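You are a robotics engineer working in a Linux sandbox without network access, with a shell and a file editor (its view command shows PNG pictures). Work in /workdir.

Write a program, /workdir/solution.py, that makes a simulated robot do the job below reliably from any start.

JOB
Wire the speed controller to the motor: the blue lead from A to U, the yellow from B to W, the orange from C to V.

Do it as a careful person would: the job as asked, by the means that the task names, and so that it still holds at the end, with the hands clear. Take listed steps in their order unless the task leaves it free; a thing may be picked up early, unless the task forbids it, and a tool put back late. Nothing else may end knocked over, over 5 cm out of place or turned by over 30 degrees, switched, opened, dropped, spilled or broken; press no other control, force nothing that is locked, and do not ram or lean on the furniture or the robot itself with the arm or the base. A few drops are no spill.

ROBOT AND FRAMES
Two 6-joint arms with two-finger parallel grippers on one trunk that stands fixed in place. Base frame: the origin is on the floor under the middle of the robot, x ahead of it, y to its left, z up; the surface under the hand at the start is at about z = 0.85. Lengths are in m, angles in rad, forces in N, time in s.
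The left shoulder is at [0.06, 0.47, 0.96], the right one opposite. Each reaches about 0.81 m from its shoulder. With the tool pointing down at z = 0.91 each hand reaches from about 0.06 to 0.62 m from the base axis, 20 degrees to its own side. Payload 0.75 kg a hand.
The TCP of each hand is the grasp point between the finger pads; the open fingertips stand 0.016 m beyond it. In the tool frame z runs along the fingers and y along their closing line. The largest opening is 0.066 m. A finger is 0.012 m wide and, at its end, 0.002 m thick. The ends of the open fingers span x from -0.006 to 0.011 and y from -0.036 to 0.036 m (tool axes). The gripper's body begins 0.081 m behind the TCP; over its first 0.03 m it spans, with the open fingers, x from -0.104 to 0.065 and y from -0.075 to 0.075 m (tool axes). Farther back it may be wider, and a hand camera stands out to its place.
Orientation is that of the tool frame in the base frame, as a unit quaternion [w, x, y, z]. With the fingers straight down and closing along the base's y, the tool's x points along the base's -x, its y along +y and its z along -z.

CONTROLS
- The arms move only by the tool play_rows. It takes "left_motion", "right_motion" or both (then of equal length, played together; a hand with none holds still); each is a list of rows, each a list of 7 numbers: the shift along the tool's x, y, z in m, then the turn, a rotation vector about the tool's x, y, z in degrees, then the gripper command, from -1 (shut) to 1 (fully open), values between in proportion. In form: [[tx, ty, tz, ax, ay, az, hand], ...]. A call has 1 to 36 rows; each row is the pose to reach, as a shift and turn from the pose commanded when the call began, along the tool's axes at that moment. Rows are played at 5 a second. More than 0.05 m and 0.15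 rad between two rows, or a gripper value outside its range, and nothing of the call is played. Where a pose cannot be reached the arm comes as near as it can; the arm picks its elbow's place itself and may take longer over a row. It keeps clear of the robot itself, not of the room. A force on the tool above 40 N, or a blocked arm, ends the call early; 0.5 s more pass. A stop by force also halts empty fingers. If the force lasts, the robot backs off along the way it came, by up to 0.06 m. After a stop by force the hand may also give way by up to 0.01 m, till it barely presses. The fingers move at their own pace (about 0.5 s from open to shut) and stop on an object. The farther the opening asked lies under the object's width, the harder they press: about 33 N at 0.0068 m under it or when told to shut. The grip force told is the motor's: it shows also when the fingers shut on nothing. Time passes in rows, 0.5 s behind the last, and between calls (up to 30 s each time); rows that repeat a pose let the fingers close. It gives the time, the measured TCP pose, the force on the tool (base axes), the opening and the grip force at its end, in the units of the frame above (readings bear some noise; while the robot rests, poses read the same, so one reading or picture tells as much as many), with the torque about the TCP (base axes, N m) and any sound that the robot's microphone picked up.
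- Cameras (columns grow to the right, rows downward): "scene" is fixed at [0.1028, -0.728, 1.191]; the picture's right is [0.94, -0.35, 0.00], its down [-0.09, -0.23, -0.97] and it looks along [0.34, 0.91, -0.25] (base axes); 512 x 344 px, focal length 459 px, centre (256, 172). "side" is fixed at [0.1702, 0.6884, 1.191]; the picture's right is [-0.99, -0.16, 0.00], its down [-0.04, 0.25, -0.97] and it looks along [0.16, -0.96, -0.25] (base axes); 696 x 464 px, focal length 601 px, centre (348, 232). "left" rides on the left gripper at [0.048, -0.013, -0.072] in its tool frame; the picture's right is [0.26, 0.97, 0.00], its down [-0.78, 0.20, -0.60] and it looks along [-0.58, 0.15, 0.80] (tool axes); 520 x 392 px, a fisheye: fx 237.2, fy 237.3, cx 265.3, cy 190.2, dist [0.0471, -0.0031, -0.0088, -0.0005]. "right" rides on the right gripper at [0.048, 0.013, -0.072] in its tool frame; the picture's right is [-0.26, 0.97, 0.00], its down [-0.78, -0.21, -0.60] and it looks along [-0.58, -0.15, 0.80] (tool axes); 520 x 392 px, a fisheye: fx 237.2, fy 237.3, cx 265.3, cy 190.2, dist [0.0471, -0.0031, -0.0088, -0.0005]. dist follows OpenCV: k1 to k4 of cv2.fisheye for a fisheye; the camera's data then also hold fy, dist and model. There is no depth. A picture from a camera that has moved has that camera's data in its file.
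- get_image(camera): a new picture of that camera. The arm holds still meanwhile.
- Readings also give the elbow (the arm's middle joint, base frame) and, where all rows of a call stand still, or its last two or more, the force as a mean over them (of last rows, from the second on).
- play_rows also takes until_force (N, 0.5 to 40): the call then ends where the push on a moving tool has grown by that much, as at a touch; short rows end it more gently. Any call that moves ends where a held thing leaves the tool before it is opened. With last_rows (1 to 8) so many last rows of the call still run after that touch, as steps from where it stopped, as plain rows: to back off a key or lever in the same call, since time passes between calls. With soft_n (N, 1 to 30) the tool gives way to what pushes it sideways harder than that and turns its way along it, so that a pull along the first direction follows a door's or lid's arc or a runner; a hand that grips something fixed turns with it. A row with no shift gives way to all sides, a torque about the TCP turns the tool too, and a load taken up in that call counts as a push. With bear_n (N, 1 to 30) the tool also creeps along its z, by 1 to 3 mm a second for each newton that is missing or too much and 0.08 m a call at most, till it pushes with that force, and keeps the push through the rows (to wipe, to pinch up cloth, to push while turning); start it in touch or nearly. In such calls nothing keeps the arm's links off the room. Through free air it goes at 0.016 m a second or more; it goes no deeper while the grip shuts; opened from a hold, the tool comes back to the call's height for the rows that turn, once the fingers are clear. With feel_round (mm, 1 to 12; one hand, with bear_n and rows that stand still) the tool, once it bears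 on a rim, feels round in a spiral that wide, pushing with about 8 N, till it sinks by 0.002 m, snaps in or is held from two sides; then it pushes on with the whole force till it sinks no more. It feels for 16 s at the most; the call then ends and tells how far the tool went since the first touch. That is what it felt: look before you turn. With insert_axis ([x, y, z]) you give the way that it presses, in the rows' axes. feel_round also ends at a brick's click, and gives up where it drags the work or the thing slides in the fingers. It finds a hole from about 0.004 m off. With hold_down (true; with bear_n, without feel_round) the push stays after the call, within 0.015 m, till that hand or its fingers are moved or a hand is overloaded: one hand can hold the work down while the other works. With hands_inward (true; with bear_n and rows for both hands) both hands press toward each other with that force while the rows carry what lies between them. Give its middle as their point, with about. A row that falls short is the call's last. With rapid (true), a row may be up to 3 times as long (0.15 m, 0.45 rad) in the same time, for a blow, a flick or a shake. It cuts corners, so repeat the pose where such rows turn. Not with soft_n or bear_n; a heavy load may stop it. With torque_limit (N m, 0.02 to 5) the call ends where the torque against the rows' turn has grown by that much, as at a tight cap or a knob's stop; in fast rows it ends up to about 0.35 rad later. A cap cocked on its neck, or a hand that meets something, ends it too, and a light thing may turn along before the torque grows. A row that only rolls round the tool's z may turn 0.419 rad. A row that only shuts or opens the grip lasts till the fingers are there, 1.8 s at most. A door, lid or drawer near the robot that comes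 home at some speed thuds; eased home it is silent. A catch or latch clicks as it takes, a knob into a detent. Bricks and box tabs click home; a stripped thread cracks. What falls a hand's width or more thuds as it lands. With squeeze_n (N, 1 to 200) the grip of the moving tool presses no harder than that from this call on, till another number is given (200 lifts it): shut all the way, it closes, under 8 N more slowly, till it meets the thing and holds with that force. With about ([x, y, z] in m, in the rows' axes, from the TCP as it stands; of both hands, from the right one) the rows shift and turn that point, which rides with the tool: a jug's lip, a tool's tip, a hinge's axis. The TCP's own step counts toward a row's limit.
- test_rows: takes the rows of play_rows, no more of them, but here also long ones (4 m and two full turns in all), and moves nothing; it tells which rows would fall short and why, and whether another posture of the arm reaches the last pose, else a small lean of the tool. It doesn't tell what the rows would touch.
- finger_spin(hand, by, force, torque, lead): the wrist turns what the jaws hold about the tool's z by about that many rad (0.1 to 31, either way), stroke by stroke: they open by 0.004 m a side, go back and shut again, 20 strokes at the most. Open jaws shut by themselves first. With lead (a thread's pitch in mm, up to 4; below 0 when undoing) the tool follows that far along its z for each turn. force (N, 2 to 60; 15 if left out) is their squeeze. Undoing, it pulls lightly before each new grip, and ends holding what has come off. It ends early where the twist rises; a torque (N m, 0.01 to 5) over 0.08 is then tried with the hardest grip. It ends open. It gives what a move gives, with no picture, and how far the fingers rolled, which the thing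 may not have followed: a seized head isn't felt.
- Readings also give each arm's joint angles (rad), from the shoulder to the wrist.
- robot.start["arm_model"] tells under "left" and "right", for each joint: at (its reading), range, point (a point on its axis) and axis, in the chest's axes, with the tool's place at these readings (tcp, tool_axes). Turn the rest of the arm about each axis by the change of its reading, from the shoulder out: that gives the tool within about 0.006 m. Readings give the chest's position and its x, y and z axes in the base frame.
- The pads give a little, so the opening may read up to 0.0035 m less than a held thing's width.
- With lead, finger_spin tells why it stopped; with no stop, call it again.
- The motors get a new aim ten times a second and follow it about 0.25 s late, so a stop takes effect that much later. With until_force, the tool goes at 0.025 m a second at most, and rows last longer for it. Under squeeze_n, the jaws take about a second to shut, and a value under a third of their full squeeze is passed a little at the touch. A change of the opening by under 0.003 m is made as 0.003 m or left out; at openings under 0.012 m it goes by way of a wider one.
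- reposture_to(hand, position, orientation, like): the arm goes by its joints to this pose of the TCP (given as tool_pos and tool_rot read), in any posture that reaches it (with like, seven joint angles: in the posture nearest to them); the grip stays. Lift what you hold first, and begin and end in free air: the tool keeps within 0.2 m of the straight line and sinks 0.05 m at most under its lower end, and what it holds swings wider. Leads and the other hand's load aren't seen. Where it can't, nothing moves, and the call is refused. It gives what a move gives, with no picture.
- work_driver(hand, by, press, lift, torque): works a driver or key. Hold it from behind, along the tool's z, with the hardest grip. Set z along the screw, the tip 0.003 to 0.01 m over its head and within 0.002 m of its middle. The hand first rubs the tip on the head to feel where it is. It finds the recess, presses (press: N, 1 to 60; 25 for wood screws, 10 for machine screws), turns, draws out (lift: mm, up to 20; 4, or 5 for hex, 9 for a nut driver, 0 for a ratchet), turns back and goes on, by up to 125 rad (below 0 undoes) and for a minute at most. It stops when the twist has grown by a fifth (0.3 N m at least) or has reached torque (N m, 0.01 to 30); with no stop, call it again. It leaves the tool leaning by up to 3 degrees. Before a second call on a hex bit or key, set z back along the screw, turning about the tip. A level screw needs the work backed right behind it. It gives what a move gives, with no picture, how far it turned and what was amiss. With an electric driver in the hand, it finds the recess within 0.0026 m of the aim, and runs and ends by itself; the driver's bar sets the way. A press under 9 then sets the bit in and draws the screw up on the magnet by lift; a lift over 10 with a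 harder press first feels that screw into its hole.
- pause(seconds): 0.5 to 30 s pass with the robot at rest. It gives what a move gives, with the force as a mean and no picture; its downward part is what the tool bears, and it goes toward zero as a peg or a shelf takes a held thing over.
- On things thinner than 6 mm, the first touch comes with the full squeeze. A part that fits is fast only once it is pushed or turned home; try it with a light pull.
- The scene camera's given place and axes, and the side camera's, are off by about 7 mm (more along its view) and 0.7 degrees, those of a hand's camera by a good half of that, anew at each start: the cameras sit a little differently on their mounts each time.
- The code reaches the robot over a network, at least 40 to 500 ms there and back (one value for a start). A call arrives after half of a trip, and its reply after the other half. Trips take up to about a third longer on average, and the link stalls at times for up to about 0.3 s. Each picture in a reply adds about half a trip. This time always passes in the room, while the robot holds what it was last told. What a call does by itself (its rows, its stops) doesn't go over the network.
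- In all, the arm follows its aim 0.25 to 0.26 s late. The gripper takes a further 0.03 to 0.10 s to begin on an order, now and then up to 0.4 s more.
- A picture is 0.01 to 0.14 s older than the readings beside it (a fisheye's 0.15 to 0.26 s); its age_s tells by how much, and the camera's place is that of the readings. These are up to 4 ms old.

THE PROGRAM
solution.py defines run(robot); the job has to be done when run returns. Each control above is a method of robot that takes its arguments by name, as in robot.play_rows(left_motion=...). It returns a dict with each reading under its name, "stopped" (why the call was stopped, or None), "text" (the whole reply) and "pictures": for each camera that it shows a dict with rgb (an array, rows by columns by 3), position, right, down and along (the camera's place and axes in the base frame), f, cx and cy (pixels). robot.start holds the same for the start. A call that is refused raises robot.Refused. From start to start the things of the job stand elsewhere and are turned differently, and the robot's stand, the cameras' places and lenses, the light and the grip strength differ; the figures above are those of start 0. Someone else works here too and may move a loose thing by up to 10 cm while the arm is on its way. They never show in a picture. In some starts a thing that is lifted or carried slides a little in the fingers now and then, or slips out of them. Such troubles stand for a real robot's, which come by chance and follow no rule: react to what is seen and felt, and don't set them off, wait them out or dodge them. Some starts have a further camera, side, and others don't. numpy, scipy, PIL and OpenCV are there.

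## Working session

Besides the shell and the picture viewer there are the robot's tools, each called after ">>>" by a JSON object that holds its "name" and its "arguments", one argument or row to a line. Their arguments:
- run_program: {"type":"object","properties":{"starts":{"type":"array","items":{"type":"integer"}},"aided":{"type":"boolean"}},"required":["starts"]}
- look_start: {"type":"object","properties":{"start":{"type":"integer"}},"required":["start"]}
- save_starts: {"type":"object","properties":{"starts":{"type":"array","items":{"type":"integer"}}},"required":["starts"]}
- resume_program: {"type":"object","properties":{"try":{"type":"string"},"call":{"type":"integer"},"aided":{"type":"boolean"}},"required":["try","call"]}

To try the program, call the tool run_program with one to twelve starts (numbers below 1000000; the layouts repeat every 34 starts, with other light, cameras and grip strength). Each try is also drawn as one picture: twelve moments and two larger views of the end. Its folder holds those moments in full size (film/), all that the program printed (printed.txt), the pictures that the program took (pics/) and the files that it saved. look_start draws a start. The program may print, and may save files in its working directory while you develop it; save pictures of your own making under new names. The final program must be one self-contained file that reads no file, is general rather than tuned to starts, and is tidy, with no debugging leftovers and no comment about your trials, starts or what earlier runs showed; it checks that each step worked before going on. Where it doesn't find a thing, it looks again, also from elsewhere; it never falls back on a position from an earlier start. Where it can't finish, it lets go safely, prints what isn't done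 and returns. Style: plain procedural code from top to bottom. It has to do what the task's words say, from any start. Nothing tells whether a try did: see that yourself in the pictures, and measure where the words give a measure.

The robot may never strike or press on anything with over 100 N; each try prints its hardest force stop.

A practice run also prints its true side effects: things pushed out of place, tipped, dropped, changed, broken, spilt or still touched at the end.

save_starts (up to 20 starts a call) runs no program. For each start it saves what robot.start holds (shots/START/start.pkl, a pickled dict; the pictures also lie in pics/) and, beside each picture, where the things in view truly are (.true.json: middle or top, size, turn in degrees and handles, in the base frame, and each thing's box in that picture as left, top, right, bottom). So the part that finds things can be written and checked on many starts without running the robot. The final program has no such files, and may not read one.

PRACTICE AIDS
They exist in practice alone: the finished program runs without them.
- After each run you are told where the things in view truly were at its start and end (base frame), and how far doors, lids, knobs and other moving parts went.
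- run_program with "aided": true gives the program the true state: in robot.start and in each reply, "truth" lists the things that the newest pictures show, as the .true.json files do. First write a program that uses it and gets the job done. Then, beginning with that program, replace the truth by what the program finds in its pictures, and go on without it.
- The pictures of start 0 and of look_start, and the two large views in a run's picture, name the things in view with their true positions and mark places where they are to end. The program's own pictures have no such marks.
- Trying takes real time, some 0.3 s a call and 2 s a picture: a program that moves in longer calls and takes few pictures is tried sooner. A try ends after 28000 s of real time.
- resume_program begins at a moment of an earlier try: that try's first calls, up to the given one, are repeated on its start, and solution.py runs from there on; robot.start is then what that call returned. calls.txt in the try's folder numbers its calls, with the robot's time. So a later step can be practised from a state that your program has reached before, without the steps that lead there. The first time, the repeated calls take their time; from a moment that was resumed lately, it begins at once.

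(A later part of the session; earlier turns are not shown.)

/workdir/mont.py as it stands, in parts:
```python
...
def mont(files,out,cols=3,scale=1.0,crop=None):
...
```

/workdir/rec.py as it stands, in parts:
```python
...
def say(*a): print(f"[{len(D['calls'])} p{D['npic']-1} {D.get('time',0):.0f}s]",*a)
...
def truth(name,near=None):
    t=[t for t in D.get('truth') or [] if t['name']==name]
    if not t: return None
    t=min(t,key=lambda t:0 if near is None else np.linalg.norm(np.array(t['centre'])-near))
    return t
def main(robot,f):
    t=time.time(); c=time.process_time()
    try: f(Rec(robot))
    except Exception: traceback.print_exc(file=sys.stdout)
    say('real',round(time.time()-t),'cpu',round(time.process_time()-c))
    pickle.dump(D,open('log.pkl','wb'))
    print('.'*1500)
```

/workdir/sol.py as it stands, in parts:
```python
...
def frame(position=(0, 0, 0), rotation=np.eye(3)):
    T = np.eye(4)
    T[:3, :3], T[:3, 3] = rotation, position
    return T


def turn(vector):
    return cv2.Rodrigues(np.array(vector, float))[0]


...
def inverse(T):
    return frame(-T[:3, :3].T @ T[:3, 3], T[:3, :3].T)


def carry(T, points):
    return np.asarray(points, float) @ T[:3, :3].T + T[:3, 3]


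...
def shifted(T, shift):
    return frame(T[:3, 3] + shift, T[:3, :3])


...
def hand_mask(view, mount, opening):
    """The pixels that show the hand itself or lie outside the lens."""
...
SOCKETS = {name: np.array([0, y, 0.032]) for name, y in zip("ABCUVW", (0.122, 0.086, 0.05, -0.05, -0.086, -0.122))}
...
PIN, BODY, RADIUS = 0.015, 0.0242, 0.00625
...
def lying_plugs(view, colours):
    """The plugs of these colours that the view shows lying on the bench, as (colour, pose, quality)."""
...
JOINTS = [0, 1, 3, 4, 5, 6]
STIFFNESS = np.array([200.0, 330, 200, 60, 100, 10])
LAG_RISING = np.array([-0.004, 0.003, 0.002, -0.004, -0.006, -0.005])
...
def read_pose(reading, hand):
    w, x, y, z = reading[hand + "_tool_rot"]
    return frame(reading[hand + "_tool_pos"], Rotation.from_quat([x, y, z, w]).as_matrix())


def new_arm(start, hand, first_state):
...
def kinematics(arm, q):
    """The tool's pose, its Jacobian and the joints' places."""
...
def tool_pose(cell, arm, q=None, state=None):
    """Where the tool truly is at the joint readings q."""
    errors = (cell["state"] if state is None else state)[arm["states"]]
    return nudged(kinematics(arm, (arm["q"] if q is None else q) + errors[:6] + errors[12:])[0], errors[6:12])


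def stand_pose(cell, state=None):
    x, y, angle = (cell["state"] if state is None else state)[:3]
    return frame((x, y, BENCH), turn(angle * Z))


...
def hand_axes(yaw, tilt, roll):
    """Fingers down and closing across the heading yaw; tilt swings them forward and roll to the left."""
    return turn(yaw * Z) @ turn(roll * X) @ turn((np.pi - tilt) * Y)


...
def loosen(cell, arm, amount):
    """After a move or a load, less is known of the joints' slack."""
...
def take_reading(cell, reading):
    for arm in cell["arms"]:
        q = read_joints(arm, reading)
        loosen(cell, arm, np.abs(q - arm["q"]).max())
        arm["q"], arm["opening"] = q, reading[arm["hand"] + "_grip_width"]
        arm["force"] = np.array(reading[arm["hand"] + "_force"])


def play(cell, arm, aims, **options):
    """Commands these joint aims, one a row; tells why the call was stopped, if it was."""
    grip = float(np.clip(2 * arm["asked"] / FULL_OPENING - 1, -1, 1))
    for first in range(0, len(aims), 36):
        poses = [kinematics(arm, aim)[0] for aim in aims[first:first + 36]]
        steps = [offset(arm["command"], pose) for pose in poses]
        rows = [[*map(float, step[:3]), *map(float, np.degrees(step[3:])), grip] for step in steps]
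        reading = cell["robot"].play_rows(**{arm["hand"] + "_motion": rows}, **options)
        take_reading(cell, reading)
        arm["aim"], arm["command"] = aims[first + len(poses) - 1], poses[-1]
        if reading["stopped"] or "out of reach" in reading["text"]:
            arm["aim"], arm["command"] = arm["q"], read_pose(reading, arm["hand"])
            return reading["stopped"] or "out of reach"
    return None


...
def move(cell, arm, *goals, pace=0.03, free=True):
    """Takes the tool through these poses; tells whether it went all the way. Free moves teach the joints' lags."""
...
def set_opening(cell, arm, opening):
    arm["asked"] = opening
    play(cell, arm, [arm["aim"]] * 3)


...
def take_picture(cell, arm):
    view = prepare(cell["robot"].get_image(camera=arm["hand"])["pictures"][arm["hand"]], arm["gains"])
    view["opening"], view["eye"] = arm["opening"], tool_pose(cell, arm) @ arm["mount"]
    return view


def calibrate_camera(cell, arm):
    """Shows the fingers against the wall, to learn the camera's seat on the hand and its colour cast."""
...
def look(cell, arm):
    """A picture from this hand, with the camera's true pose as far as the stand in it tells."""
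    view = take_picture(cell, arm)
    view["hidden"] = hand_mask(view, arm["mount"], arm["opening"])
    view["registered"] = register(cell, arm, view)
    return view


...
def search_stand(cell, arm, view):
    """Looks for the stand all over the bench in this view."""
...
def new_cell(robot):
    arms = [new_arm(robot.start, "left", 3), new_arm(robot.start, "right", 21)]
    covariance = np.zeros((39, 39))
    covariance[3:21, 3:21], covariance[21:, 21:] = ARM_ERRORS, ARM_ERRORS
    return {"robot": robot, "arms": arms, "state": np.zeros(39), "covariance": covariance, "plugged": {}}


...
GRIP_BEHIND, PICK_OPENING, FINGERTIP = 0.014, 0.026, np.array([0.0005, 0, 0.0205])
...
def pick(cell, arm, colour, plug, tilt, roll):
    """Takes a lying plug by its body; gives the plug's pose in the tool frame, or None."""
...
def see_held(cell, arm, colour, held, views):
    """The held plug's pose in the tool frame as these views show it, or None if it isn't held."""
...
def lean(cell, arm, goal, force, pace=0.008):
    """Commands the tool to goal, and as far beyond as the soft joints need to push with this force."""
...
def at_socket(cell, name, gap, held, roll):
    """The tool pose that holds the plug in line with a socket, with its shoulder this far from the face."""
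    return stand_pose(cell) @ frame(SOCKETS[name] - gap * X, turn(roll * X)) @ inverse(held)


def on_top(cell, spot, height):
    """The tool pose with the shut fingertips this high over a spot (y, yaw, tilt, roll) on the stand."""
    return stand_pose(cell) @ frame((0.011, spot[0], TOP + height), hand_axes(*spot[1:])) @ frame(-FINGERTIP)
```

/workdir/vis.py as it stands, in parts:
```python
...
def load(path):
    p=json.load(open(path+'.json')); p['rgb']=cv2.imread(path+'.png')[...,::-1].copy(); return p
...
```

```bash
cd /workdir && cat src/g_handling.py rec.py solution.py build.py; ls runs/009_start0 runs/009_start0/pics
```

```text
# ------------------------------------------------------------------ handling

GRIP_BEHIND, PICK_OPENING, FINGERTIP = 0.014, 0.026, np.array([0.0005, 0, 0.0205])
HELD = variances(0.002, 0.0005, 0.0015, 1e-4, 0.05, 0.02)


def other_arm(cell, arm):
    return cell["arms"][arm["side"] > 0]


def level(pose):
    return frame(pose[:3, 3], turn(heading(pose) * Z))


def grip_on(tilt, roll=0.0):
    """The tool in the frame of a lying plug, with the fingertips down on the bench."""
    depth = (TIP_BACK[0] * np.sin(tilt) + TIP_BACK[2] * np.cos(tilt) - 0.006) / np.cos(tilt)
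    return frame(-GRIP_BEHIND * X, hand_axes(0, tilt, roll)) @ frame(-depth * Z)


def refind_plug(view, colour, guess, spread):
    """A lying plug's pose near where it is thought to be, or None."""
    score = lambda x, smooth: plug_scores(view, colour, guess @ frames(x))
    x, best = search(score, variances(spread, spread, 1e-4, 1e-4, 1e-4, 20 * spread), (1500, 500, 300))
    pose, _, share = fit_plug([view], colour, shifted(nudged(guess, x), (BENCH + RADIUS - guess[2, 3]) * Z / 2), LYING)
    return pose if best > 0.5 and share > 0.55 else None


def pick(cell, arm, colour, plug, tilt, roll):
    """Takes a lying plug by its body; gives the plug's pose in the tool frame, or None."""
    grasp = lambda height: shifted(level(plug) @ grip_on(tilt, roll), height * Z)
    arm["asked"] = PICK_OPENING
    for heights, spread in (((0.11, 0.055), 0.012), ((0.016,), 0.004)):
        if not move(cell, arm, *map(grasp, heights)):
            return None
        plug = refind_plug(look(cell, arm), colour, plug, spread)
        if plug is None:
            return None
    for _ in range(4):
        move(cell, arm, grasp(0.008), grasp(min(0, BENCH + RADIUS - plug[2, 3]) - 0.003), pace=0.008, free=False)
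        plug = refind_plug(look(cell, arm), colour, plug, 0.003)
        if plug is None:
            return None
        miss = offset(level(plug), tool_pose(cell, arm) @ inverse(grip_on(tilt, roll)))
        print("    miss", miss * 1000, "tips", carry(tool_pose(cell, arm), TIP_BACK)[2] * 1000 - 850, "plug", plug[2, 3] * 1000 - 850, arm["force"])
        if abs(miss[0]) < 0.002 and abs(miss[1]) < 0.004 and abs(miss[5]) < 0.12:
            break
        move(cell, arm, shifted(tool_pose(cell, arm), 0.008 * Z), pace=0.008, free=False)
    else:
        return None
    held = inverse(tool_pose(cell, arm)) @ plug
    set_opening(cell, arm, 0)
    along = unit(held[:3, 0] * (1, 0, 1))
    held = frame(held[:3, 3] * (1, 0, 1), np.array([along, Y, np.cross(along, Y)]).T)
    print("    width", arm["opening"])
    move(cell, arm, shifted(tool_pose(cell, arm), 0.05 * Z), pace=0.015)
    return see_held(cell, arm, colour, held, [look(cell, arm)])


def see_held(cell, arm, colour, held, views):
    """The held plug's pose in the tool frame as these views show it, or None if it isn't held."""
    if not 0.0085 < arm["opening"] < 0.0135:
        return None
    tool = tool_pose(cell, arm)
    pose, covariance, share = fit_plug(views, colour, tool @ held, HELD)
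    print("    held", offset(held, inverse(tool) @ pose) * 1000, round(share, 2), np.sqrt(np.diag(covariance)) * 1000)
    return inverse(tool) @ pose if share > 0.45 else None


def lean(cell, arm, goal, force, pace=0.008):
    """Commands the tool to goal, and as far beyond as the soft joints need to push with this force."""
    q = joints_for(cell, arm, goal, arm["q"], margin=0)
    if q is None:
        return False
    torque = kinematics(arm, q)[1][:3].T @ force
    share = np.clip(0.5 + torque / STIFFNESS / 0.01, 0, 1)
    aim = q + torque / STIFFNESS - share * arm["lags"][0] - (1 - share) * arm["lags"][1]
    aim = np.clip(aim, arm["range"][:, 0] + 0.1, arm["range"][:, 1] - 0.1)
    way = np.abs(offset(arm["command"], kinematics(arm, aim)[0]))
    count = int(max(np.linalg.norm(way[:3]) / pace, np.linalg.norm(way[3:]) / 0.1)) + 2
    stopped = play(cell, arm, [*between(arm["aim"], aim, count)[1:], aim])
    loosen(cell, arm, 0.3)
    return not stopped


def at_socket(cell, name, gap, held, roll):
    """The tool pose that holds the plug in line with a socket, with its shoulder this far from the face."""
    return stand_pose(cell) @ frame(SOCKETS[name] - gap * X, turn(roll * X)) @ inverse(held)


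def on_top(cell, spot, height):
    """The tool pose with the shut fingertips this high over a spot (y, yaw, tilt, roll) on the stand."""
    return stand_pose(cell) @ frame((0.011, spot[0], TOP + height), hand_axes(*spot[1:])) @ frame(-FINGERTIP)


"""dev harness: records calls, looks and notes"""
import pickle,time,traceback,sys,numpy as np
import sol
np.set_printoptions(linewidth=220,precision=1,suppress=True)
D=dict(calls=[],looks=[],notes=[],npic=0)
class Rec:
    def __init__(s,robot): s.r=robot; s.start=robot.start; s.Refused=robot.Refused; D['start']={k:v for k,v in robot.start.items()}
    def __getattr__(s,n):
        f=getattr(s.r,n)
        def g(**k):
            r=f(**k); keep={a:b for a,b in r.items() if a!='pictures'}
            if n=='get_image': D['npic']+=1; D['truth']=r.get('truth')
            elif 'time' in r: D['time']=r['time']
            D['calls'].append((n,k,keep))
            if r.get('stopped') or 'out of reach' in r.get('text',''): print('   !!',n,r.get('stopped'),[l for l in r['text'].split('\n') if 'reach' in l or 'short' in l][:2])
            return r
        return g
def say(*a): print(f"[{len(D['calls'])} p{D['npic']-1} {D.get('time',0):.0f}s]",*a)
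def wrap(name,after):
    f=getattr(sol,name)
    def g(*a,**k):
        r=f(*a,**k); after(r,*a,**k); return r
    setattr(sol,name,g)
def on_look(v,cell,arm,*a,**k):
    D['looks'].append(dict(pic=D['npic']-1,call=len(D['calls']),hand=arm['hand'],eye=v['eye'].copy(),stand=sol.stand_pose(cell),reg=v['registered'],share=v.get('share'),possible=v.get('possible'),
        mount=arm['mount'].copy(),gains=arm['gains'].copy(),opening=arm['opening'],q=arm['q'].copy(),state=cell['state'].copy(),truth=D.get('truth'),plugged=dict(cell['plugged']),fits=[]))
    v['index']=len(D['looks'])-1
def on_fit(r,views,colour,*a,**k):
    for v in views:
        if 'index' in v: D['looks'][v['index']]['fits'].append((colour,r[0],r[2]))
def on_play(r,cell,arm,aims,**k):
    D['notes'].append(dict(call=len(D['calls']),hand=arm['hand'],q=arm['q'].copy(),aim=arm['aim'].copy(),lags=arm['lags'].copy(),tool=sol.tool_pose(cell,arm),stopped=r))
wrap('look',on_look); wrap('fit_plug',on_fit); wrap('play',on_play)
def truth(name,near=None):
    t=[t for t in D.get('truth') or [] if t['name']==name]
    if not t: return None
    t=min(t,key=lambda t:0 if near is None else np.linalg.norm(np.array(t['centre'])-near))
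    return t
def main(robot,f):
    t=time.time(); c=time.process_time()
    try: f(Rec(robot))
    except Exception: traceback.print_exc(file=sys.stdout)
    say('real',round(time.time()-t),'cpu',round(time.process_time()-c))
    pickle.dump(D,open('log.pkl','wb'))
    print('.'*1500)
import sys
sys.path.insert(0,'/workdir')
import rec, sol
from rec import say,truth
from sol import *
d=np.radians
def test(robot):
    cell=new_cell(robot); L,R=cell['arms']
    for a in (L,R): say(a['hand'],calibrate_camera(cell,a),a['gains']*100)
    for a in (R,L):
        s=a['side']
        move(cell,a,frame([0.36,s*0.06,1.08],hand_axes(0,0.3,-s*0.25)))
        v=sol.look(cell,a) if a is L else take_picture(cell,a)
        if a is R:
            v['hidden']=hand_mask(v,a['mount'],a['opening']); say('search',search_stand(cell,a,v))
        move(cell,a,stand_pose(cell)@frame((-0.05,s*0.05,0.11),hand_axes(0,0.45,-s*0.3))); sol.look(cell,a)
        move(cell,a,stand_pose(cell)@frame((-0.07,s*0.08,0.2),hand_axes(0,0.05,-s*0.25))); v=sol.look(cell,a)
        if a is R: move(cell,a,frame([0.33,s*0.28,1.05],hand_axes(0,0.15,0)))
    F=lying_plugs(v,['yellow'])
    for c,p,q in F: say(c,(inverse(stand_pose(cell))@p)[:3,3]*1000,q)
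    plug=min([p for c,p,q in F if q>0.7],key=lambda p:p[1,3]); colour='yellow'; name='A'; arm,oth=L,R
    held=pick(cell,L,colour,plug,d(15),0)
    roll=d(-20); spot=(0.04,d(50),d(25),d(15))
    goal=lambda gap: at_socket(cell,name,gap,held,roll)
    def report(tag,views):
        nonlocal held
        h=see_held(cell,arm,colour,held,views); held=h if h is not None else held
        p=inverse(stand_pose(cell))@tool_pose(cell,arm)@held; tip=carry(p,PIN*X)-SOCKETS[name]
        t=truth(colour+' plug',goal(0)[:3,3]); st=truth('motor test stand')
        say(tag,'tip',tip*1000,'axis',p[:3,0]*1000,'F',arm['force'],oth['force'],[(v['registered'],round(v['share'],2),v['possible']) for v in views]); 
        if t and st: print('       truth tip',(np.array(t['centre'])+[0.0245+0.031,0,-0.85]-np.array(st['centre'])*[1,1,0]-SOCKETS[name])*1000,t['yaw'],t['tilt'],'stand',st['centre'],st['yaw'])
    move(cell,arm,shifted(goal(0.05),0.04*Z),goal(0.04)); report('standoff',[sol.look(cell,arm)])
    oth['asked']=0
    say(move(cell,oth,on_top(cell,spot,0.08),on_top(cell,spot,0.02))); sol.look(cell,oth)
    say(move(cell,oth,on_top(cell,spot,0.008),on_top(cell,spot,-0.002),pace=0.008,free=False)); v=sol.look(cell,oth)
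    tipat=lambda: carry(inverse(stand_pose(cell))@tool_pose(cell,oth),FINGERTIP)*1000
    say('touch',tipat(),oth['force'])
    H=tool_pose(cell,oth)
    for f in (8,16,24):
        lean(cell,oth,H,stand_pose(cell)[:3,:3]@[-0.2*f,0,-f]); say('hold',f,tipat(),oth['force'])
    ov=sol.look(cell,oth); say(tipat())
    move(cell,arm,goal(PIN+0.012),pace=0.008); report('near',[sol.look(cell,arm),sol.look(cell,oth)])
    move(cell,arm,goal(PIN+0.003),pace=0.008); report('near',[sol.look(cell,arm),sol.look(cell,oth)])
    move(cell,arm,goal(PIN-0.006),pace=0.005,free=False); report('in',[sol.look(cell,arm),sol.look(cell,oth)])
    for f in (4,8,12,16,20,24):
        lean(cell,arm,goal(0),stand_pose(cell)[:3,0]*f); report(f'push {f}',[sol.look(cell,arm),sol.look(cell,oth)])
    lean(cell,arm,tool_pose(cell,arm),np.zeros(3)); set_opening(cell,arm,0.022)
    move(cell,arm,stand_pose(cell)@frame((-0.015,0,0.05))@inverse(stand_pose(cell))@tool_pose(cell,arm),pace=0.015,free=False); sol.look(cell,arm); sol.look(cell,oth)
    lean(cell,oth,tool_pose(cell,oth),np.zeros(3)); move(cell,oth,on_top(cell,spot,0.05),free=False)
def run(robot): rec.main(robot,test)
import glob
src=''.join(open(f).read() for f in sorted(glob.glob('/workdir/src/*.py')))
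open('/workdir/sol.py','w').write(src.rstrip()+'\n')
runs/009_start0:
calls.txt
film
film.png
log.pkl
pics
printed.txt
solution.py

runs/009_start0/pics:
000_left.json
000_left.png
000_right.json
000_right.png
000_scene.json
000_scene.png
000_side.json
000_side.png
003_left.json
003_left.png
006_left.json
006_left.png
009_right.json
009_right.png
012_right.json
012_right.png
014_right.json
014_right.png
017_right.json
017_right.png
019_right.json
019_right.png
023_left.json
023_left.png
026_left.json
026_left.png
028_left.json
028_left.png
031_left.json
031_left.png
033_left.json
033_left.png
035_left.json
035_left.png
039_left.json
039_left.png
041_left.json
041_left.png
044_right.json
044_right.png
046_right.json
046_right.png
051_right.json
051_right.png
053_left.json
053_left.png
054_right.json
054_right.png
056_left.json
056_left.png
057_right.json
057_right.png
060_left.json
060_left.png
061_right.json
061_right.png
063_left.json
063_left.png
064_right.json
064_right.png
066_left.json
066_left.png
067_right.json
067_right.png
070_left.json
070_left.png
071_right.json
071_right.png
073_left.json
073_left.png
074_right.json
074_right.png
076_left.json
076_left.png
077_right.json
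077_right.png
080_left.json
080_left.png
081_right.json
081_right.png
086_left.json
086_left.png
087_right.json
087_right.png
```

```bash
cd /workdir && cat mont.py zoom.py; cat runs/009_start0/printed.txt | cut -c1-220 | head -80
```

```text
import sys,cv2,numpy as np
def mont(files,out,cols=3,scale=1.0,crop=None):
    ims=[]
    for f in files:
        im=cv2.imread(f) if isinstance(f,str) else f
        if crop: im=im[crop[1]:crop[3],crop[0]:crop[2]]
        im=cv2.resize(im,None,fx=scale,fy=scale,interpolation=cv2.INTER_CUBIC)
        ims.append(im)
    h=max(i.shape[0] for i in ims);w=max(i.shape[1] for i in ims)
    rows=(len(ims)+cols-1)//cols
    M=np.zeros((rows*h,cols*w,3),np.uint8)
    for k,i in enumerate(ims):
        M[k//cols*h:k//cols*h+i.shape[0],k%cols*w:k%cols*w+i.shape[1]]=i
    cv2.imwrite(out,M)
if __name__=='__main__':
    mont(sys.argv[4:],sys.argv[1],int(sys.argv[2]),float(sys.argv[3]))
import cv2,numpy as np
def zoom(rgb,x0,y0,x1,y1,s,gamma=1.0,grid=20,pts=(),lines=()):
    im=(255*(rgb[y0:y1,x0:x1,::-1]/255.)**gamma).astype(np.uint8)
    im=cv2.resize(im,None,fx=s,fy=s,interpolation=cv2.INTER_CUBIC)
    f=lambda p:(int(round(((p[0]-x0+0.5)*s-0.5)*8)),int(round(((p[1]-y0+0.5)*s-0.5)*8)))
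    if grid:
        for x in range((x0//grid+1)*grid,x1,grid):
            cv2.putText(im,str(x),(int((x-x0)*s)-12,12),0,0.45,(0,255,255),1)
            for y in range((y0//grid+1)*grid,y1,grid): cv2.circle(im,f((x,y)),8,(0,255,255),-1,cv2.LINE_AA,3)
        for y in range((y0//grid+1)*grid,y1,grid): cv2.putText(im,str(y),(0,int((y-y0)*s)+5),0,0.45,(0,255,255),1)
    for P,c in pts:
        for p in P:
            if np.all(np.abs(p)<5000): cv2.circle(im,f(p),10,c,-1,cv2.LINE_AA,3)
    for P,c in lines:
        cv2.polylines(im,[np.array([f(p) for p in np.clip(P,-3000,3000)])],False,c,1,cv2.LINE_AA,3)
    return im
[5 p1 6s] left True [101.6 100.  106.7]
[10 p3 12s] right True [100.5 100.  100.3]
[12 p4 15s] search True
[23 p9 33s] yellow [-61.7 184.2   5.9] 0.9954813320149222
[23 p9 33s] yellow [-80.5  88.9   7.2] 0.8770869886907546
    miss [-0.2 -1.3  1.1 -4.4 -3.   2.6] tips -0.576102869558099 plug 4.371903757720588 [-2.6  2.4 15.6]
    width 0.0109
    held [ -0.9   0.5   0.4   0.  -15.5  -2.2] 0.92 [ 0.6  0.1  0.4  0.1 27.   6.8]
    held [-0.2 -0.1  0.2  0.   4.9  2.1] 0.98 [ 0.6  0.1  0.4  0.1 26.3  6.6]
[34 p14 45s] standoff tip [-25.2  -0.7  -2.9] axis [999.9  -6.7 -13.4] F [-0.4 -0.1  0.7] [1.9 1.6 0.3] [(True, np.float64(1.04), np.int64(57))]
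       truth tip [-27.5   0.   -1. ] -90.0 89 stand [0.487, -0.015, 0.883] -90.0
[35 p14 50s] True
[37 p15 52s] True
[38 p16 52s] touch [11.1 41.8 60.7] [-0.2 -1.6 10.2]
[39 p16 54s] hold 8 [11.7 40.9 61.4] [ 7.1  6.3 14.8]
[40 p16 55s] hold 16 [11.9 40.3 61.7] [ 6.8  5.1 18.9]
[41 p16 56s] hold 24 [12.4 39.9 61.9] [13.8 12.1 30. ]
[42 p17 56s] [10.8 41.4 60.9]
    held [-1.6 -0.4  0.8  0.  88.3 11. ] 0.57 [ 0.2  0.1  0.2  0.1 10.2  5.2]
[45 p19 58s] near tip [-13.5   1.6   0.5] axis [995.7 -23.7 -89.2] F [-2.6  2.6 -0.4] [ 7.3  5.9 28.2] [(True, np.float64(0.95), np.int64(64)), (True, np.float64(0.84), np.int64(83))]
       truth tip [-13.5   2.    2. ] -91.0 90 stand [0.487, -0.015, 0.884] -90.0
    held [ 0.1  0.1 -0.   0.  -3.4  0.5] 0.55 [0.2 0.1 0.2 0.1 9.5 5.5]
[48 p21 60s] near tip [-2.8 -0.4  0.4] axis [1000.     3.6    6.5] F [ 1.1 -0.2  2.2] [ 6.4  6.4 25.5] [(True, np.float64(0.96), np.int64(76)), (True, np.float64(0.75), np.int64(83))]
       truth tip [-3.5 -1.   0. ] -91.0 95 stand [0.487, -0.015, 0.884] -90.0
    held [ -0.2   0.1   0.5  -0.  -29.5   6.9] 0.53 [ 0.3  0.1  0.2  0.1 10.3  5.7]
[51 p23 62s] in tip [-0.6 -1.1 -2.1] axis [999.8  19.8   7.9] F [-12.6   9.3   5. ] [ 7.9  6.  25.9] [(True, np.float64(0.97), np.int64(71)), (True, np.float64(0.76), np.int64(83))]
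       truth tip [-0.5 -2.  -2. ] -90.0 95 stand [0.487, -0.015, 0.883] -90.0
    held [ -0.3   0.3   1.1  -0.  -84.6  14.7] 0.57 [ 0.3  0.1  0.3  0.1 11.3  5.6]
[54 p25 65s] push 4 tip [-0.2 -1.3 -2.7] axis [997.9  46.2  45.6] F [-21.6  15.3  -0.5] [ 7.9  5.8 26.2] [(True, np.float64(0.92), np.int64(63)), (True, np.float64(0.78), np.int64(82))]
       truth tip [-0.5 -3.  -4. ] -89.0 98 stand [0.487, -0.015, 0.883] -90.0
    held [ -0.8   0.1   1.3  -0.  -97.1   9. ] 0.59 [ 0.2  0.1  0.3  0.1 12.2  5.3]
[57 p27 66s] push 8 tip [-0.5 -1.  -2.4] axis [997.4  37.7  61.8] F [-24.   15.2  -2.6] [ 7.3  5.1 27.4] [(True, np.float64(1.0), np.int64(53)), (True, np.float64(0.83), np.int64(82))]
       truth tip [-0.5 -2.  -4. ] -91.0 99 stand [0.487, -0.015, 0.883] -90.0
    held [ -1.1   0.1   1.   -0.  -88.4   2.4] 0.59 [ 0.2  0.1  0.3  0.1 13.7  5.4]
[60 p29 68s] push 12 tip [-0.7 -1.2 -2.4] axis [997.5  28.9  64. ] F [-26.8  15.9  -3.4] [ 7.1  6.  26.7] [(True, np.float64(1.0), np.int64(52)), (True, np.float64(0.87), np.int64(83))]
       truth tip [-0.5 -2.  -4. ] -91.0 99 stand [0.487, -0.015, 0.883] -90.0
    held [ -2.6  -0.    0.6  -0.  151.  -42.7] 0.66 [ 0.2  0.1  0.3  0.1 11.5  5.2]
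[63 p31 70s] push 16 tip [ 6.7 -0.2 -1.9] axis [ 989.8  -61.3 -128.7] F [-26.   15.   -4.8] [ 7.5  5.6 25.7] [(True, np.float64(0.96), np.int64(67)), (True, np.float64(0.85), np.int64(80))]
       truth tip [8.5 2.  1. ] -93.0 87 stand [0.488, -0.016, 0.883] -91.0
   !! play_rows stopped in row 3 (left hand): the force on the tool passed its limit at 40 N (the readings are from after the stop); the commanded pose is now the measured one []
    held [-1.  -0.4 -0.4  0.  34.3 15.7] 0.67 [ 0.2  0.1  0.2  0.1 10.8  5.1]
[66 p33 72s] push 20 tip [ 7.4 -0.9 -2.5] axis [ 988.3  -33.9 -148.4] F [-0.8 -0.7 -3.5] [-1.2 -0.7  0.4] [(True, np.float64(0.89), np.int64(71)), (True, np.float64(0.8), np.int64(82))]
       truth tip [10.5  2.   1. ] -91.0 87 stand [0.49, -0.017, 0.883] -92.0
    held [ -0.5   0.2  -2.4  -0.  160.1  -7.5] 0.57 [0.2 0.1 0.3 0.1 9.7 5.7]
[69 p35 74s] push 24 tip [39.6  0.6 -0.5] axis [993.7 -72.9 -84.6] F [  4.9  -7.3 -13.8] [-0.3 -0.6 -0.3] [(False, np.float64(0.12), np.int64(93)), (False, np.float64(0.14), np.int64(81))]
       truth tip [25.5  4.   2. ] -94.0 88 stand [0.503, -0.018, 0.884] -96.0
[76 p37 85s] real 129 cpu 9
............................................................................................................................................................................................................................
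```

View /workdir/runs/009_start0/film.png

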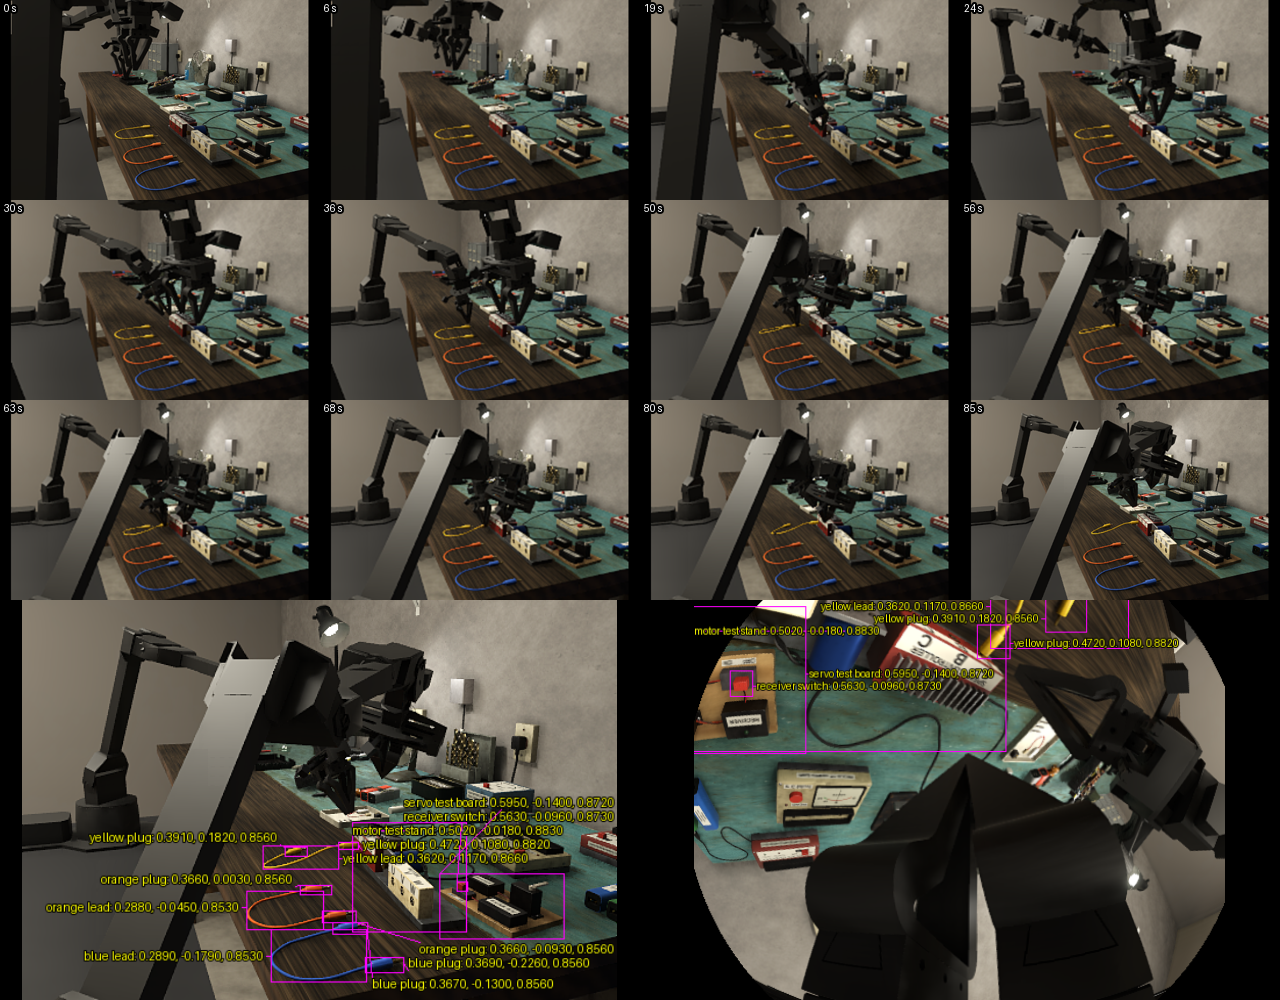

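```bash
cd /workdir && python3 -c "
from mont import *
P='runs/009_start0/pics/'
mont([P+f for f in ['053_left.png','054_right.png','060_left.png','061_right.png','073_left.png','074_right.png']],'v/a.png',2,1.3)
"
```

```text
(no output)
```

View /workdir/v/a.png

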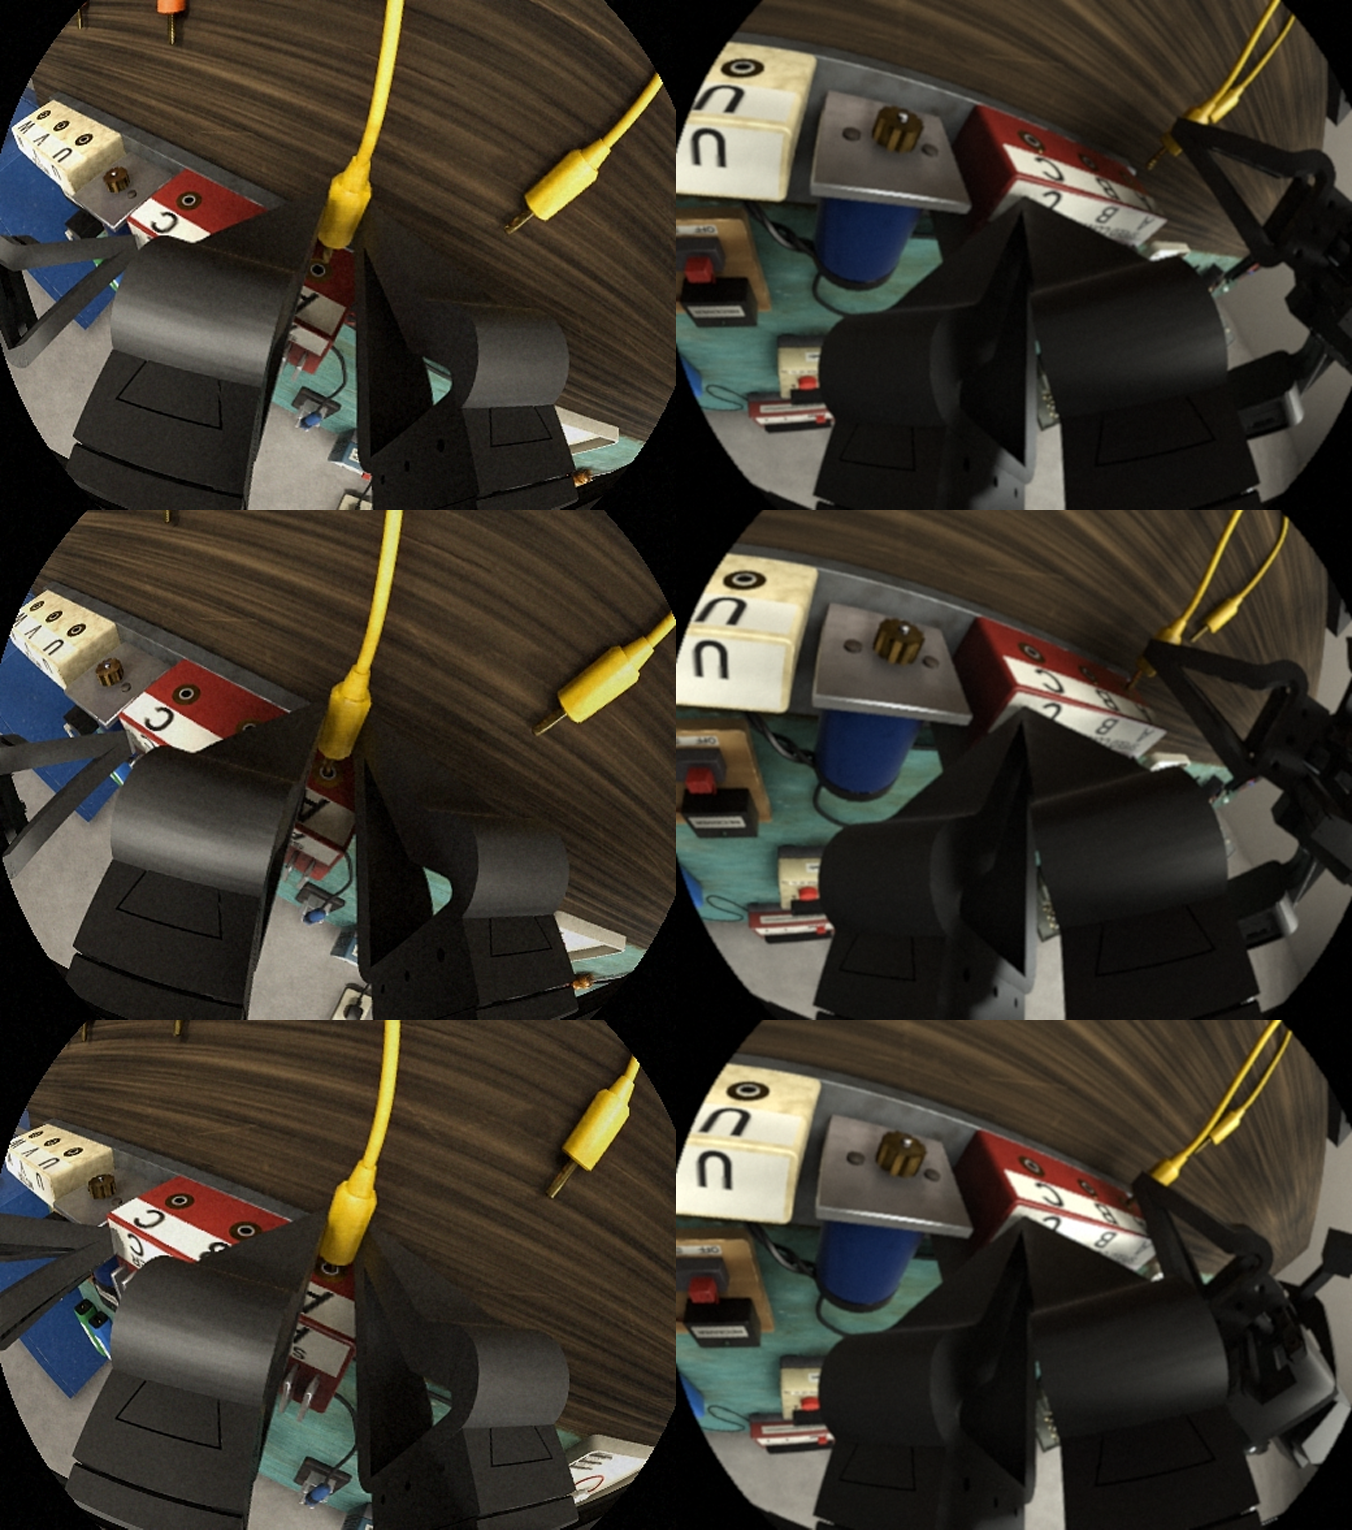

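```bash
cd /workdir && ls runs; python3 - <<'E'
import pickle,numpy as np
np.set_printoptions(linewidth=200,precision=3,suppress=True)
import glob
for r in sorted(glob.glob('runs/007*')):
    try: D=pickle.load(open(r+'/log.pkl','rb'))
    except Exception as e: print(r,e); continue
    calls=D['calls'] if isinstance(D,dict) else D
    for i,c in enumerate(calls):
        if 'feel_round' in str(c[1]): print(i,c[1],c[2]['text']); print(calls[i+1][2].get('text'));print(calls[i+2][2].get('text'))
E
```

```text
003_start0
004_start0
005_start0
006_start0
006_start12
006_start7
007_start0
008_start7
009_start0Traceback (most recent call last):
  File "<stdin>", line 9, in <module>
KeyError: 1
```

```bash
cd /workdir && python3 - <<'E'
import pickle,numpy as np,sol
np.set_printoptions(linewidth=200,precision=2,suppress=True)
D=pickle.load(open('runs/009_start0/log.pkl','rb'))
arms={h:sol.new_arm(D['start'],h,3) for h in('left','right')}
for n in D['notes']:
    if n['call']<36: continue
    c=D['calls'][n['call']-1][2]; h=n['hand']; a=arms[h]
    J=sol.kinematics(a,n['q'])[1]; W=np.r_[c[h+'_force'],c[h+'_ft_torque']]
    print(n['call'],h,'F',W[:3],'tau',J.T@W,'q-aim',(n['q']-n['aim'])*1000)
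print(D['calls'][50][2]['text'])
E
```

```text
37 right F [-0.2 -1.6 10.2] tau [-0.53 -6.41 -3.6   0.36 -0.57  0.01] q-aim [-5.28 -0.84  2.57  7.16 -2.5  -1.93]
39 right F [ 7.1  6.3 14.8] tau [-0.85 -9.72 -7.62  0.69 -2.86 -0.03] q-aim [ -6.98 -15.82  -6.98   6.3  -20.33  -0.1 ]
40 right F [ 6.8  5.1 18.9] tau [ -1.35 -12.57  -9.24   0.78  -3.32   0.02] q-aim [-14.08 -32.52 -23.21  13.6  -26.68  -2.61]
41 right F [13.8 12.1 30. ] tau [ -1.9  -19.76 -15.35   1.42  -5.77   0.06] q-aim [-19.57 -49.24 -37.91  18.36 -37.07  -1.41]
43 left F [-2.6  2.6 -0.4] tau [-0.02  0.34  1.25 -0.06  0.61  0.01] q-aim [-0.89  3.42 11.08  4.78 11.42 -5.83]
46 left F [ 1.1 -0.2  2.2] tau [-0.35 -1.09 -0.99 -0.01 -0.28  0.04] q-aim [-5.32  4.43  2.14  5.77  5.62 -5.  ]
49 left F [-12.6   9.3   5. ] tau [ 0.96 -1.6   3.24  0.16  2.23  0.06] q-aim [10.29  3.89 16.47  4.42 15.3  10.43]
52 left F [-21.6  15.3  -0.5] tau [1.85 2.13 8.75 0.36 4.87 0.24] q-aim [32.52 12.4  35.3  -0.54 33.   38.05]
55 left F [-24.   15.2  -2.6] tau [2.75 3.39 9.97 0.29 5.56 0.28] q-aim [38.88 15.54 42.03  3.75 35.4  27.98]
58 left F [-26.8  15.9  -3.4] tau [ 3.46  4.03 10.9   0.11  6.26  0.31] q-aim [47.03 15.46 51.14  0.43 35.79 31.98]
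61 left F [-26.   15.   -4.8] tau [ 2.8   3.7   9.77 -0.17  5.11  0.44] q-aim [41.86 13.92 50.35 -2.7  22.19 37.9 ]
64 left F [-0.8 -0.7 -3.5] tau [ 0.49  1.71  1.08 -0.16  0.06 -0.02] q-aim [0. 0. 0. 0. 0. 0.]
67 left F [  4.9  -7.3 -13.8] tau [ 1.46  7.22  2.61  0.09 -0.03 -0.08] q-aim [ 18.85  58.15   5.26  19.58  16.4  -26.8 ]
70 left F [ -0.9   0.7 -10.4] tau [ 0.08  5.71  4.02 -0.29  1.02 -0.05] q-aim [-0.72 16.94 10.17 -2.7   4.65 -6.  ]
71 left F [-4.2  2.5 -1.6] tau [ 0.46  1.12  1.99 -0.1   0.96 -0.04] q-aim [ 1.01 16.47  1.43  4.22 12.93 -4.  ]
72 left F [ 0.7 -1.3 -2.3] tau [ 0.29  1.15  0.43  0.06 -0.1  -0.02] q-aim [-0.6  18.09  7.5   0.64 -4.6   5.85]
75 right F [ 1.3  1.7 -2.6] tau [ 0.04  1.57  0.54 -0.13 -0.24 -0.01] q-aim [-28.88 -37.66 -12.18  23.03 -24.65  -5.06]
76 right F [-1.6 -3.   0.2] tau [-0.5  -0.35  0.3  -0.14  0.53  0.01] q-aim [-31.45 -64.81 -25.04  18.27 -23.61  -3.67]
taken
```

```bash
cd /workdir && python3 - <<'E'
import re
s=open('src/e_arms.py').read()
s=s.replace("STIFFNESS = np.array([200.0, 330, 200, 60, 100, 10])","STIFFNESS = np.array([85.0, 320, 240, 70, 150, 10])")
s=s.replace('''        arm["force"] = np.array(reading[arm["hand"] + "_force"])
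''','''        arm["force"] = np.array(reading[arm["hand"] + "_force"])
        arm["torque"] = np.array(reading[arm["hand"] + "_ft_torque"])
''')
s=s.replace('''            arm["aim"], arm["command"] = arm["q"], read_pose(reading, arm["hand"])
            return''','''            for stopped in cell["arms"] if reading["stopped"] else [arm]:
                stopped["aim"], stopped["command"] = stopped["q"], read_pose(reading, stopped["hand"])
            return''')
open('src/e_arms.py','w').write(s)
E
cat > solution.py <<'E'
import sys
sys.path.insert(0,'/workdir')
import rec, sol
from rec import say,truth
from sol import *
d=np.radians
def test(robot):
    cell=new_cell(robot); L,R=cell['arms']
    for a in (L,R): say(a['hand'],calibrate_camera(cell,a),a['gains']*100)
    for a in (R,L):
        s=a['side']
        move(cell,a,frame([0.36,s*0.06,1.08],hand_axes(0,0.3,-s*0.25)))
        v=sol.look(cell,a) if a is L else take_picture(cell,a)
        if a is R:
            v['hidden']=hand_mask(v,a['mount'],a['opening']); say('search',search_stand(cell,a,v))
        move(cell,a,stand_pose(cell)@frame((-0.05,s*0.05,0.11),hand_axes(0,0.45,-s*0.3))); sol.look(cell,a)
        move(cell,a,stand_pose(cell)@frame((-0.07,s*0.08,0.2),hand_axes(0,0.05,-s*0.25))); v=sol.look(cell,a)
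        if a is R: move(cell,a,frame([0.33,s*0.28,1.05],hand_axes(0,0.15,0)))
    F=lying_plugs(v,['yellow'])
    for c,p,q in F: say(c,(inverse(stand_pose(cell))@p)[:3,3]*1000,q)
    plug=min([p for c,p,q in F if q>0.7],key=lambda p:p[1,3]); colour='yellow'; name='A'; arm,oth=L,R
    held=pick(cell,L,colour,plug,d(15),0)
    roll=d(-20); spot=(0.04,d(50),d(25),d(15))
    goal=lambda gap: at_socket(cell,name,gap,held,roll)
    def tr():
        t=truth(colour+' plug',goal(0)[:3,3]); st=truth('motor test stand')
        if t and st:
            S=frame(np.array(st['centre'])*[1,1,0]+[0,0,0.85],turn(d(st['yaw']+90)*Z))@frame(-0.031*X)
            print('       truth tip',(carry(inverse(S),t['centre'])+[0.0245,0,0]-SOCKETS[name])*1000,t['yaw'],t['tilt'],'stand',st['centre'],st['yaw'])
    def report(tag):
        nonlocal held
        views=[sol.look(cell,arm)]
        h=see_held(cell,arm,colour,held,views); held=h if h is not None else held
        p=inverse(stand_pose(cell))@tool_pose(cell,arm)@held; tip=carry(p,PIN*X)-SOCKETS[name]
        say(tag,'tip',tip*1000,'axis',p[:3,0]*1000,'F',arm['force'],oth['force'],[(v['registered'],round(float(v['share']),2),int(v['possible'])) for v in views]); tr()
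    move(cell,arm,shifted(goal(0.05),0.04*Z),goal(0.04)); report('standoff')
    oth['asked']=0
    say(move(cell,oth,on_top(cell,spot,0.08),on_top(cell,spot,0.02))); sol.look(cell,oth)
    say(move(cell,oth,on_top(cell,spot,0.008),on_top(cell,spot,-0.002),pace=0.008,free=False))
    tipat=lambda: carry(inverse(stand_pose(cell))@tool_pose(cell,oth),FINGERTIP)*1000
    say('touch',tipat(),oth['force'])
    H=tool_pose(cell,oth)
    for f in (12,26):
        lean(cell,oth,H,stand_pose(cell)[:3,:3]@[-0.2*f,0,-f]); say('hold',f,tipat(),oth['force'])
    move(cell,arm,goal(PIN+0.012),pace=0.008); report('near')
    move(cell,arm,goal(PIN+0.004),pace=0.008); report('near')
    axis=tool_pose(cell,arm)[:3,:3].T@stand_pose(cell)[:3,0]
    r=robot.play_rows(left_motion=[[0,0,0,0,0,0,-1]]*3,bear_n=12,feel_round=4,insert_axis=axis.tolist()); take_reading(cell,r); print(r['text'][:900]); loosen(cell,arm,0.3)
    report('felt')
    tau=kinematics(arm,arm['q'])[1].T@np.r_[arm['force'],arm['torque']]
    arm['aim']=arm['q']-tau/STIFFNESS-arm['lags'].mean(0); arm['command']=kinematics(arm,arm['aim'])[0]
    for f in (8,12,16,20,24,28,32):
        for k in range(2):
            lean(cell,arm,tool_pose(cell,arm),stand_pose(cell)[:3,0]*f)
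            say(f,carry(inverse(stand_pose(cell))@tool_pose(cell,arm)@held,PIN*X)*1000-SOCKETS[name]*1000,arm['force'],[l for l in rec.D['calls'][-1][2]['text'].split('\n') if 'ound' in l])
        report(f'push {f}')
    lean(cell,arm,tool_pose(cell,arm),np.zeros(3)); set_opening(cell,arm,0.022)
    move(cell,arm,stand_pose(cell)@frame((-0.015,0,0.05))@inverse(stand_pose(cell))@tool_pose(cell,arm),pace=0.015,free=False); sol.look(cell,arm); sol.look(cell,oth); tr()
    lean(cell,oth,tool_pose(cell,oth),np.zeros(3)); move(cell,oth,on_top(cell,spot,0.05),free=False)
def run(robot): rec.main(robot,test)
E
python3 build.py
```

```text
(no output)
```

>>> {"name": "run_program", "arguments": {
  "starts": [0],
  "aided": true
}}

```text
start 0: the program ran to its end; ended at 96 s after 73 calls; force stops 0; side effects: none; picture: runs/010_start0/film.png
truly, at the start (base frame, m): yellow lead middle [0.298, 0.137, 0.853]; yellow plug middle [0.385, 0.169, 0.856], turned -101.0 degrees; yellow plug middle [0.366, 0.075, 0.856], turned -101.0 degrees; orange lead middle [0.288, -0.045, 0.853]; orange plug middle [0.366, 0.003, 0.856], turned -90.0 degrees; orange plug middle [0.366, -0.093, 0.856], turned -90.0 degrees; blue lead middle [0.289, -0.179, 0.853]; blue plug middle [0.367, -0.13, 0.856], turned -89.0 degrees; blue plug middle [0.369, -0.226, 0.856], turned -89.0 degrees; motor test stand middle [0.487, -0.015, 0.883], turned -90.0 degrees; receiver switch middle [0.563, -0.096, 0.873], slid to 0.0 (shut 0.0, open 0.01); servo test board middle [0.595, -0.14, 0.872], turned -84.0 degrees; servo arm middle [0.627, -0.182, 0.899], turned to -0.0 degrees (shut -50.0, open 50.0)
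truly, at the end (base frame, m): yellow lead middle [0.411, 0.175, 0.874]; yellow plug middle [0.415, 0.239, 0.856], turned -48.0 degrees; yellow plug middle [0.52, 0.185, 0.882], turned -109.0 degrees; orange lead middle [0.288, -0.045, 0.853]; orange plug middle [0.366, 0.003, 0.856], turned -90.0 degrees; orange plug middle [0.366, -0.093, 0.856], turned -90.0 degrees; blue lead middle [0.289, -0.179, 0.853]; blue plug middle [0.367, -0.13, 0.856], turned -89.0 degrees; blue plug middle [0.369, -0.226, 0.856], turned -89.0 degrees; motor test stand middle [0.522, 0.056, 0.883], turned -108.0 degrees; receiver switch middle [0.563, -0.096, 0.873], slid to 0.0 (shut 0.0, open 0.01); new charge port middle [0.637, 0.337, 0.86], turned -87.0 degrees; new board plug middle [0.629, 0.371, 0.855], turned -90.0 degrees; cover screw middle [0.573, 0.339, 0.854], turned 3.0 degrees; spares tray middle [0.59, 0.365, 0.857], turned -87.0 degrees; new battery lead middle [0.598, 0.382, 0.854]
truly, parts that move: receiver switch slides from 0 (shut) to 10 (open) mm: 0 at the start, 0 to 0 on the way, 0 at the end; servo arm turns from -50 (shut) to 50 (open) degrees: -0 at the start, -0 to -0 on the way, -0 at the end; tester button slides from 0 (shut) to 3 (open) mm: -0 at the start, -0 to -0 on the way, -0 at the end
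-132.4  -11.1] F [-7.9 -5.1 -6.5] [ 0.9  0.2 -0.2] [(False, 0.0, 0)]
       truth tip [20.4  1.1 33. ] -94.0 59 stand [0.54, 0.021, 0.895] -105.0
[61 p23 82s] 28 [129.2  53.8  47.3] [-7.2 -5.4 -8. ] []
   !! play_rows stopped in row 4 (left hand): the held thing left the tool; the commanded pose is now the measured one []
[62 p23 83s] 28 [169.8 106.1  64.7] [-0.4  0.1 -1.7] []
[63 p24 83s] push 28 tip [169.8 106.1  64.7] axis [996.5  -0.1  83.1] F [-0.4  0.1 -1.7] [0. 0. 0.] [(False, 0.0, 0)]
       truth tip [13.7  0.1  0. ] -109.0 91 stand [0.522, 0.056, 0.883] -108.0
[64 p24 86s] 32 [204.6 157.1  84.9] [ 2.8 -0.4 -2.1] []
[65 p24 88s] 32 [230.9 201.  108.9] [-1.5  0.5 -2.1] []
[66 p25 88s] push 32 tip [230.9 201.  108.9] axis [962.  159.6 221.6] F [-1.5  0.5 -2.1] [-1.4 -1.5  0. ] [(False, 0.0, 0)]
       truth tip [13.7  0.1  0. ] -109.0 91 stand [0.522, 0.056, 0.883] -108.0
       truth tip [13.7  0.1  0. ] -109.0 91 stand [0.522, 0.056, 0.883] -108.0
[73 p27 96s] real 143 cpu 7
.........................................................................................................................................................................................................................................................................................................................................................................................................................................................................................................................................................................................................................................................................................................................................................................................................................................................................................................................................................................................................................................................................................................................................................................................................................................................................................................................................................................................................................................................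...................................................................................................
```

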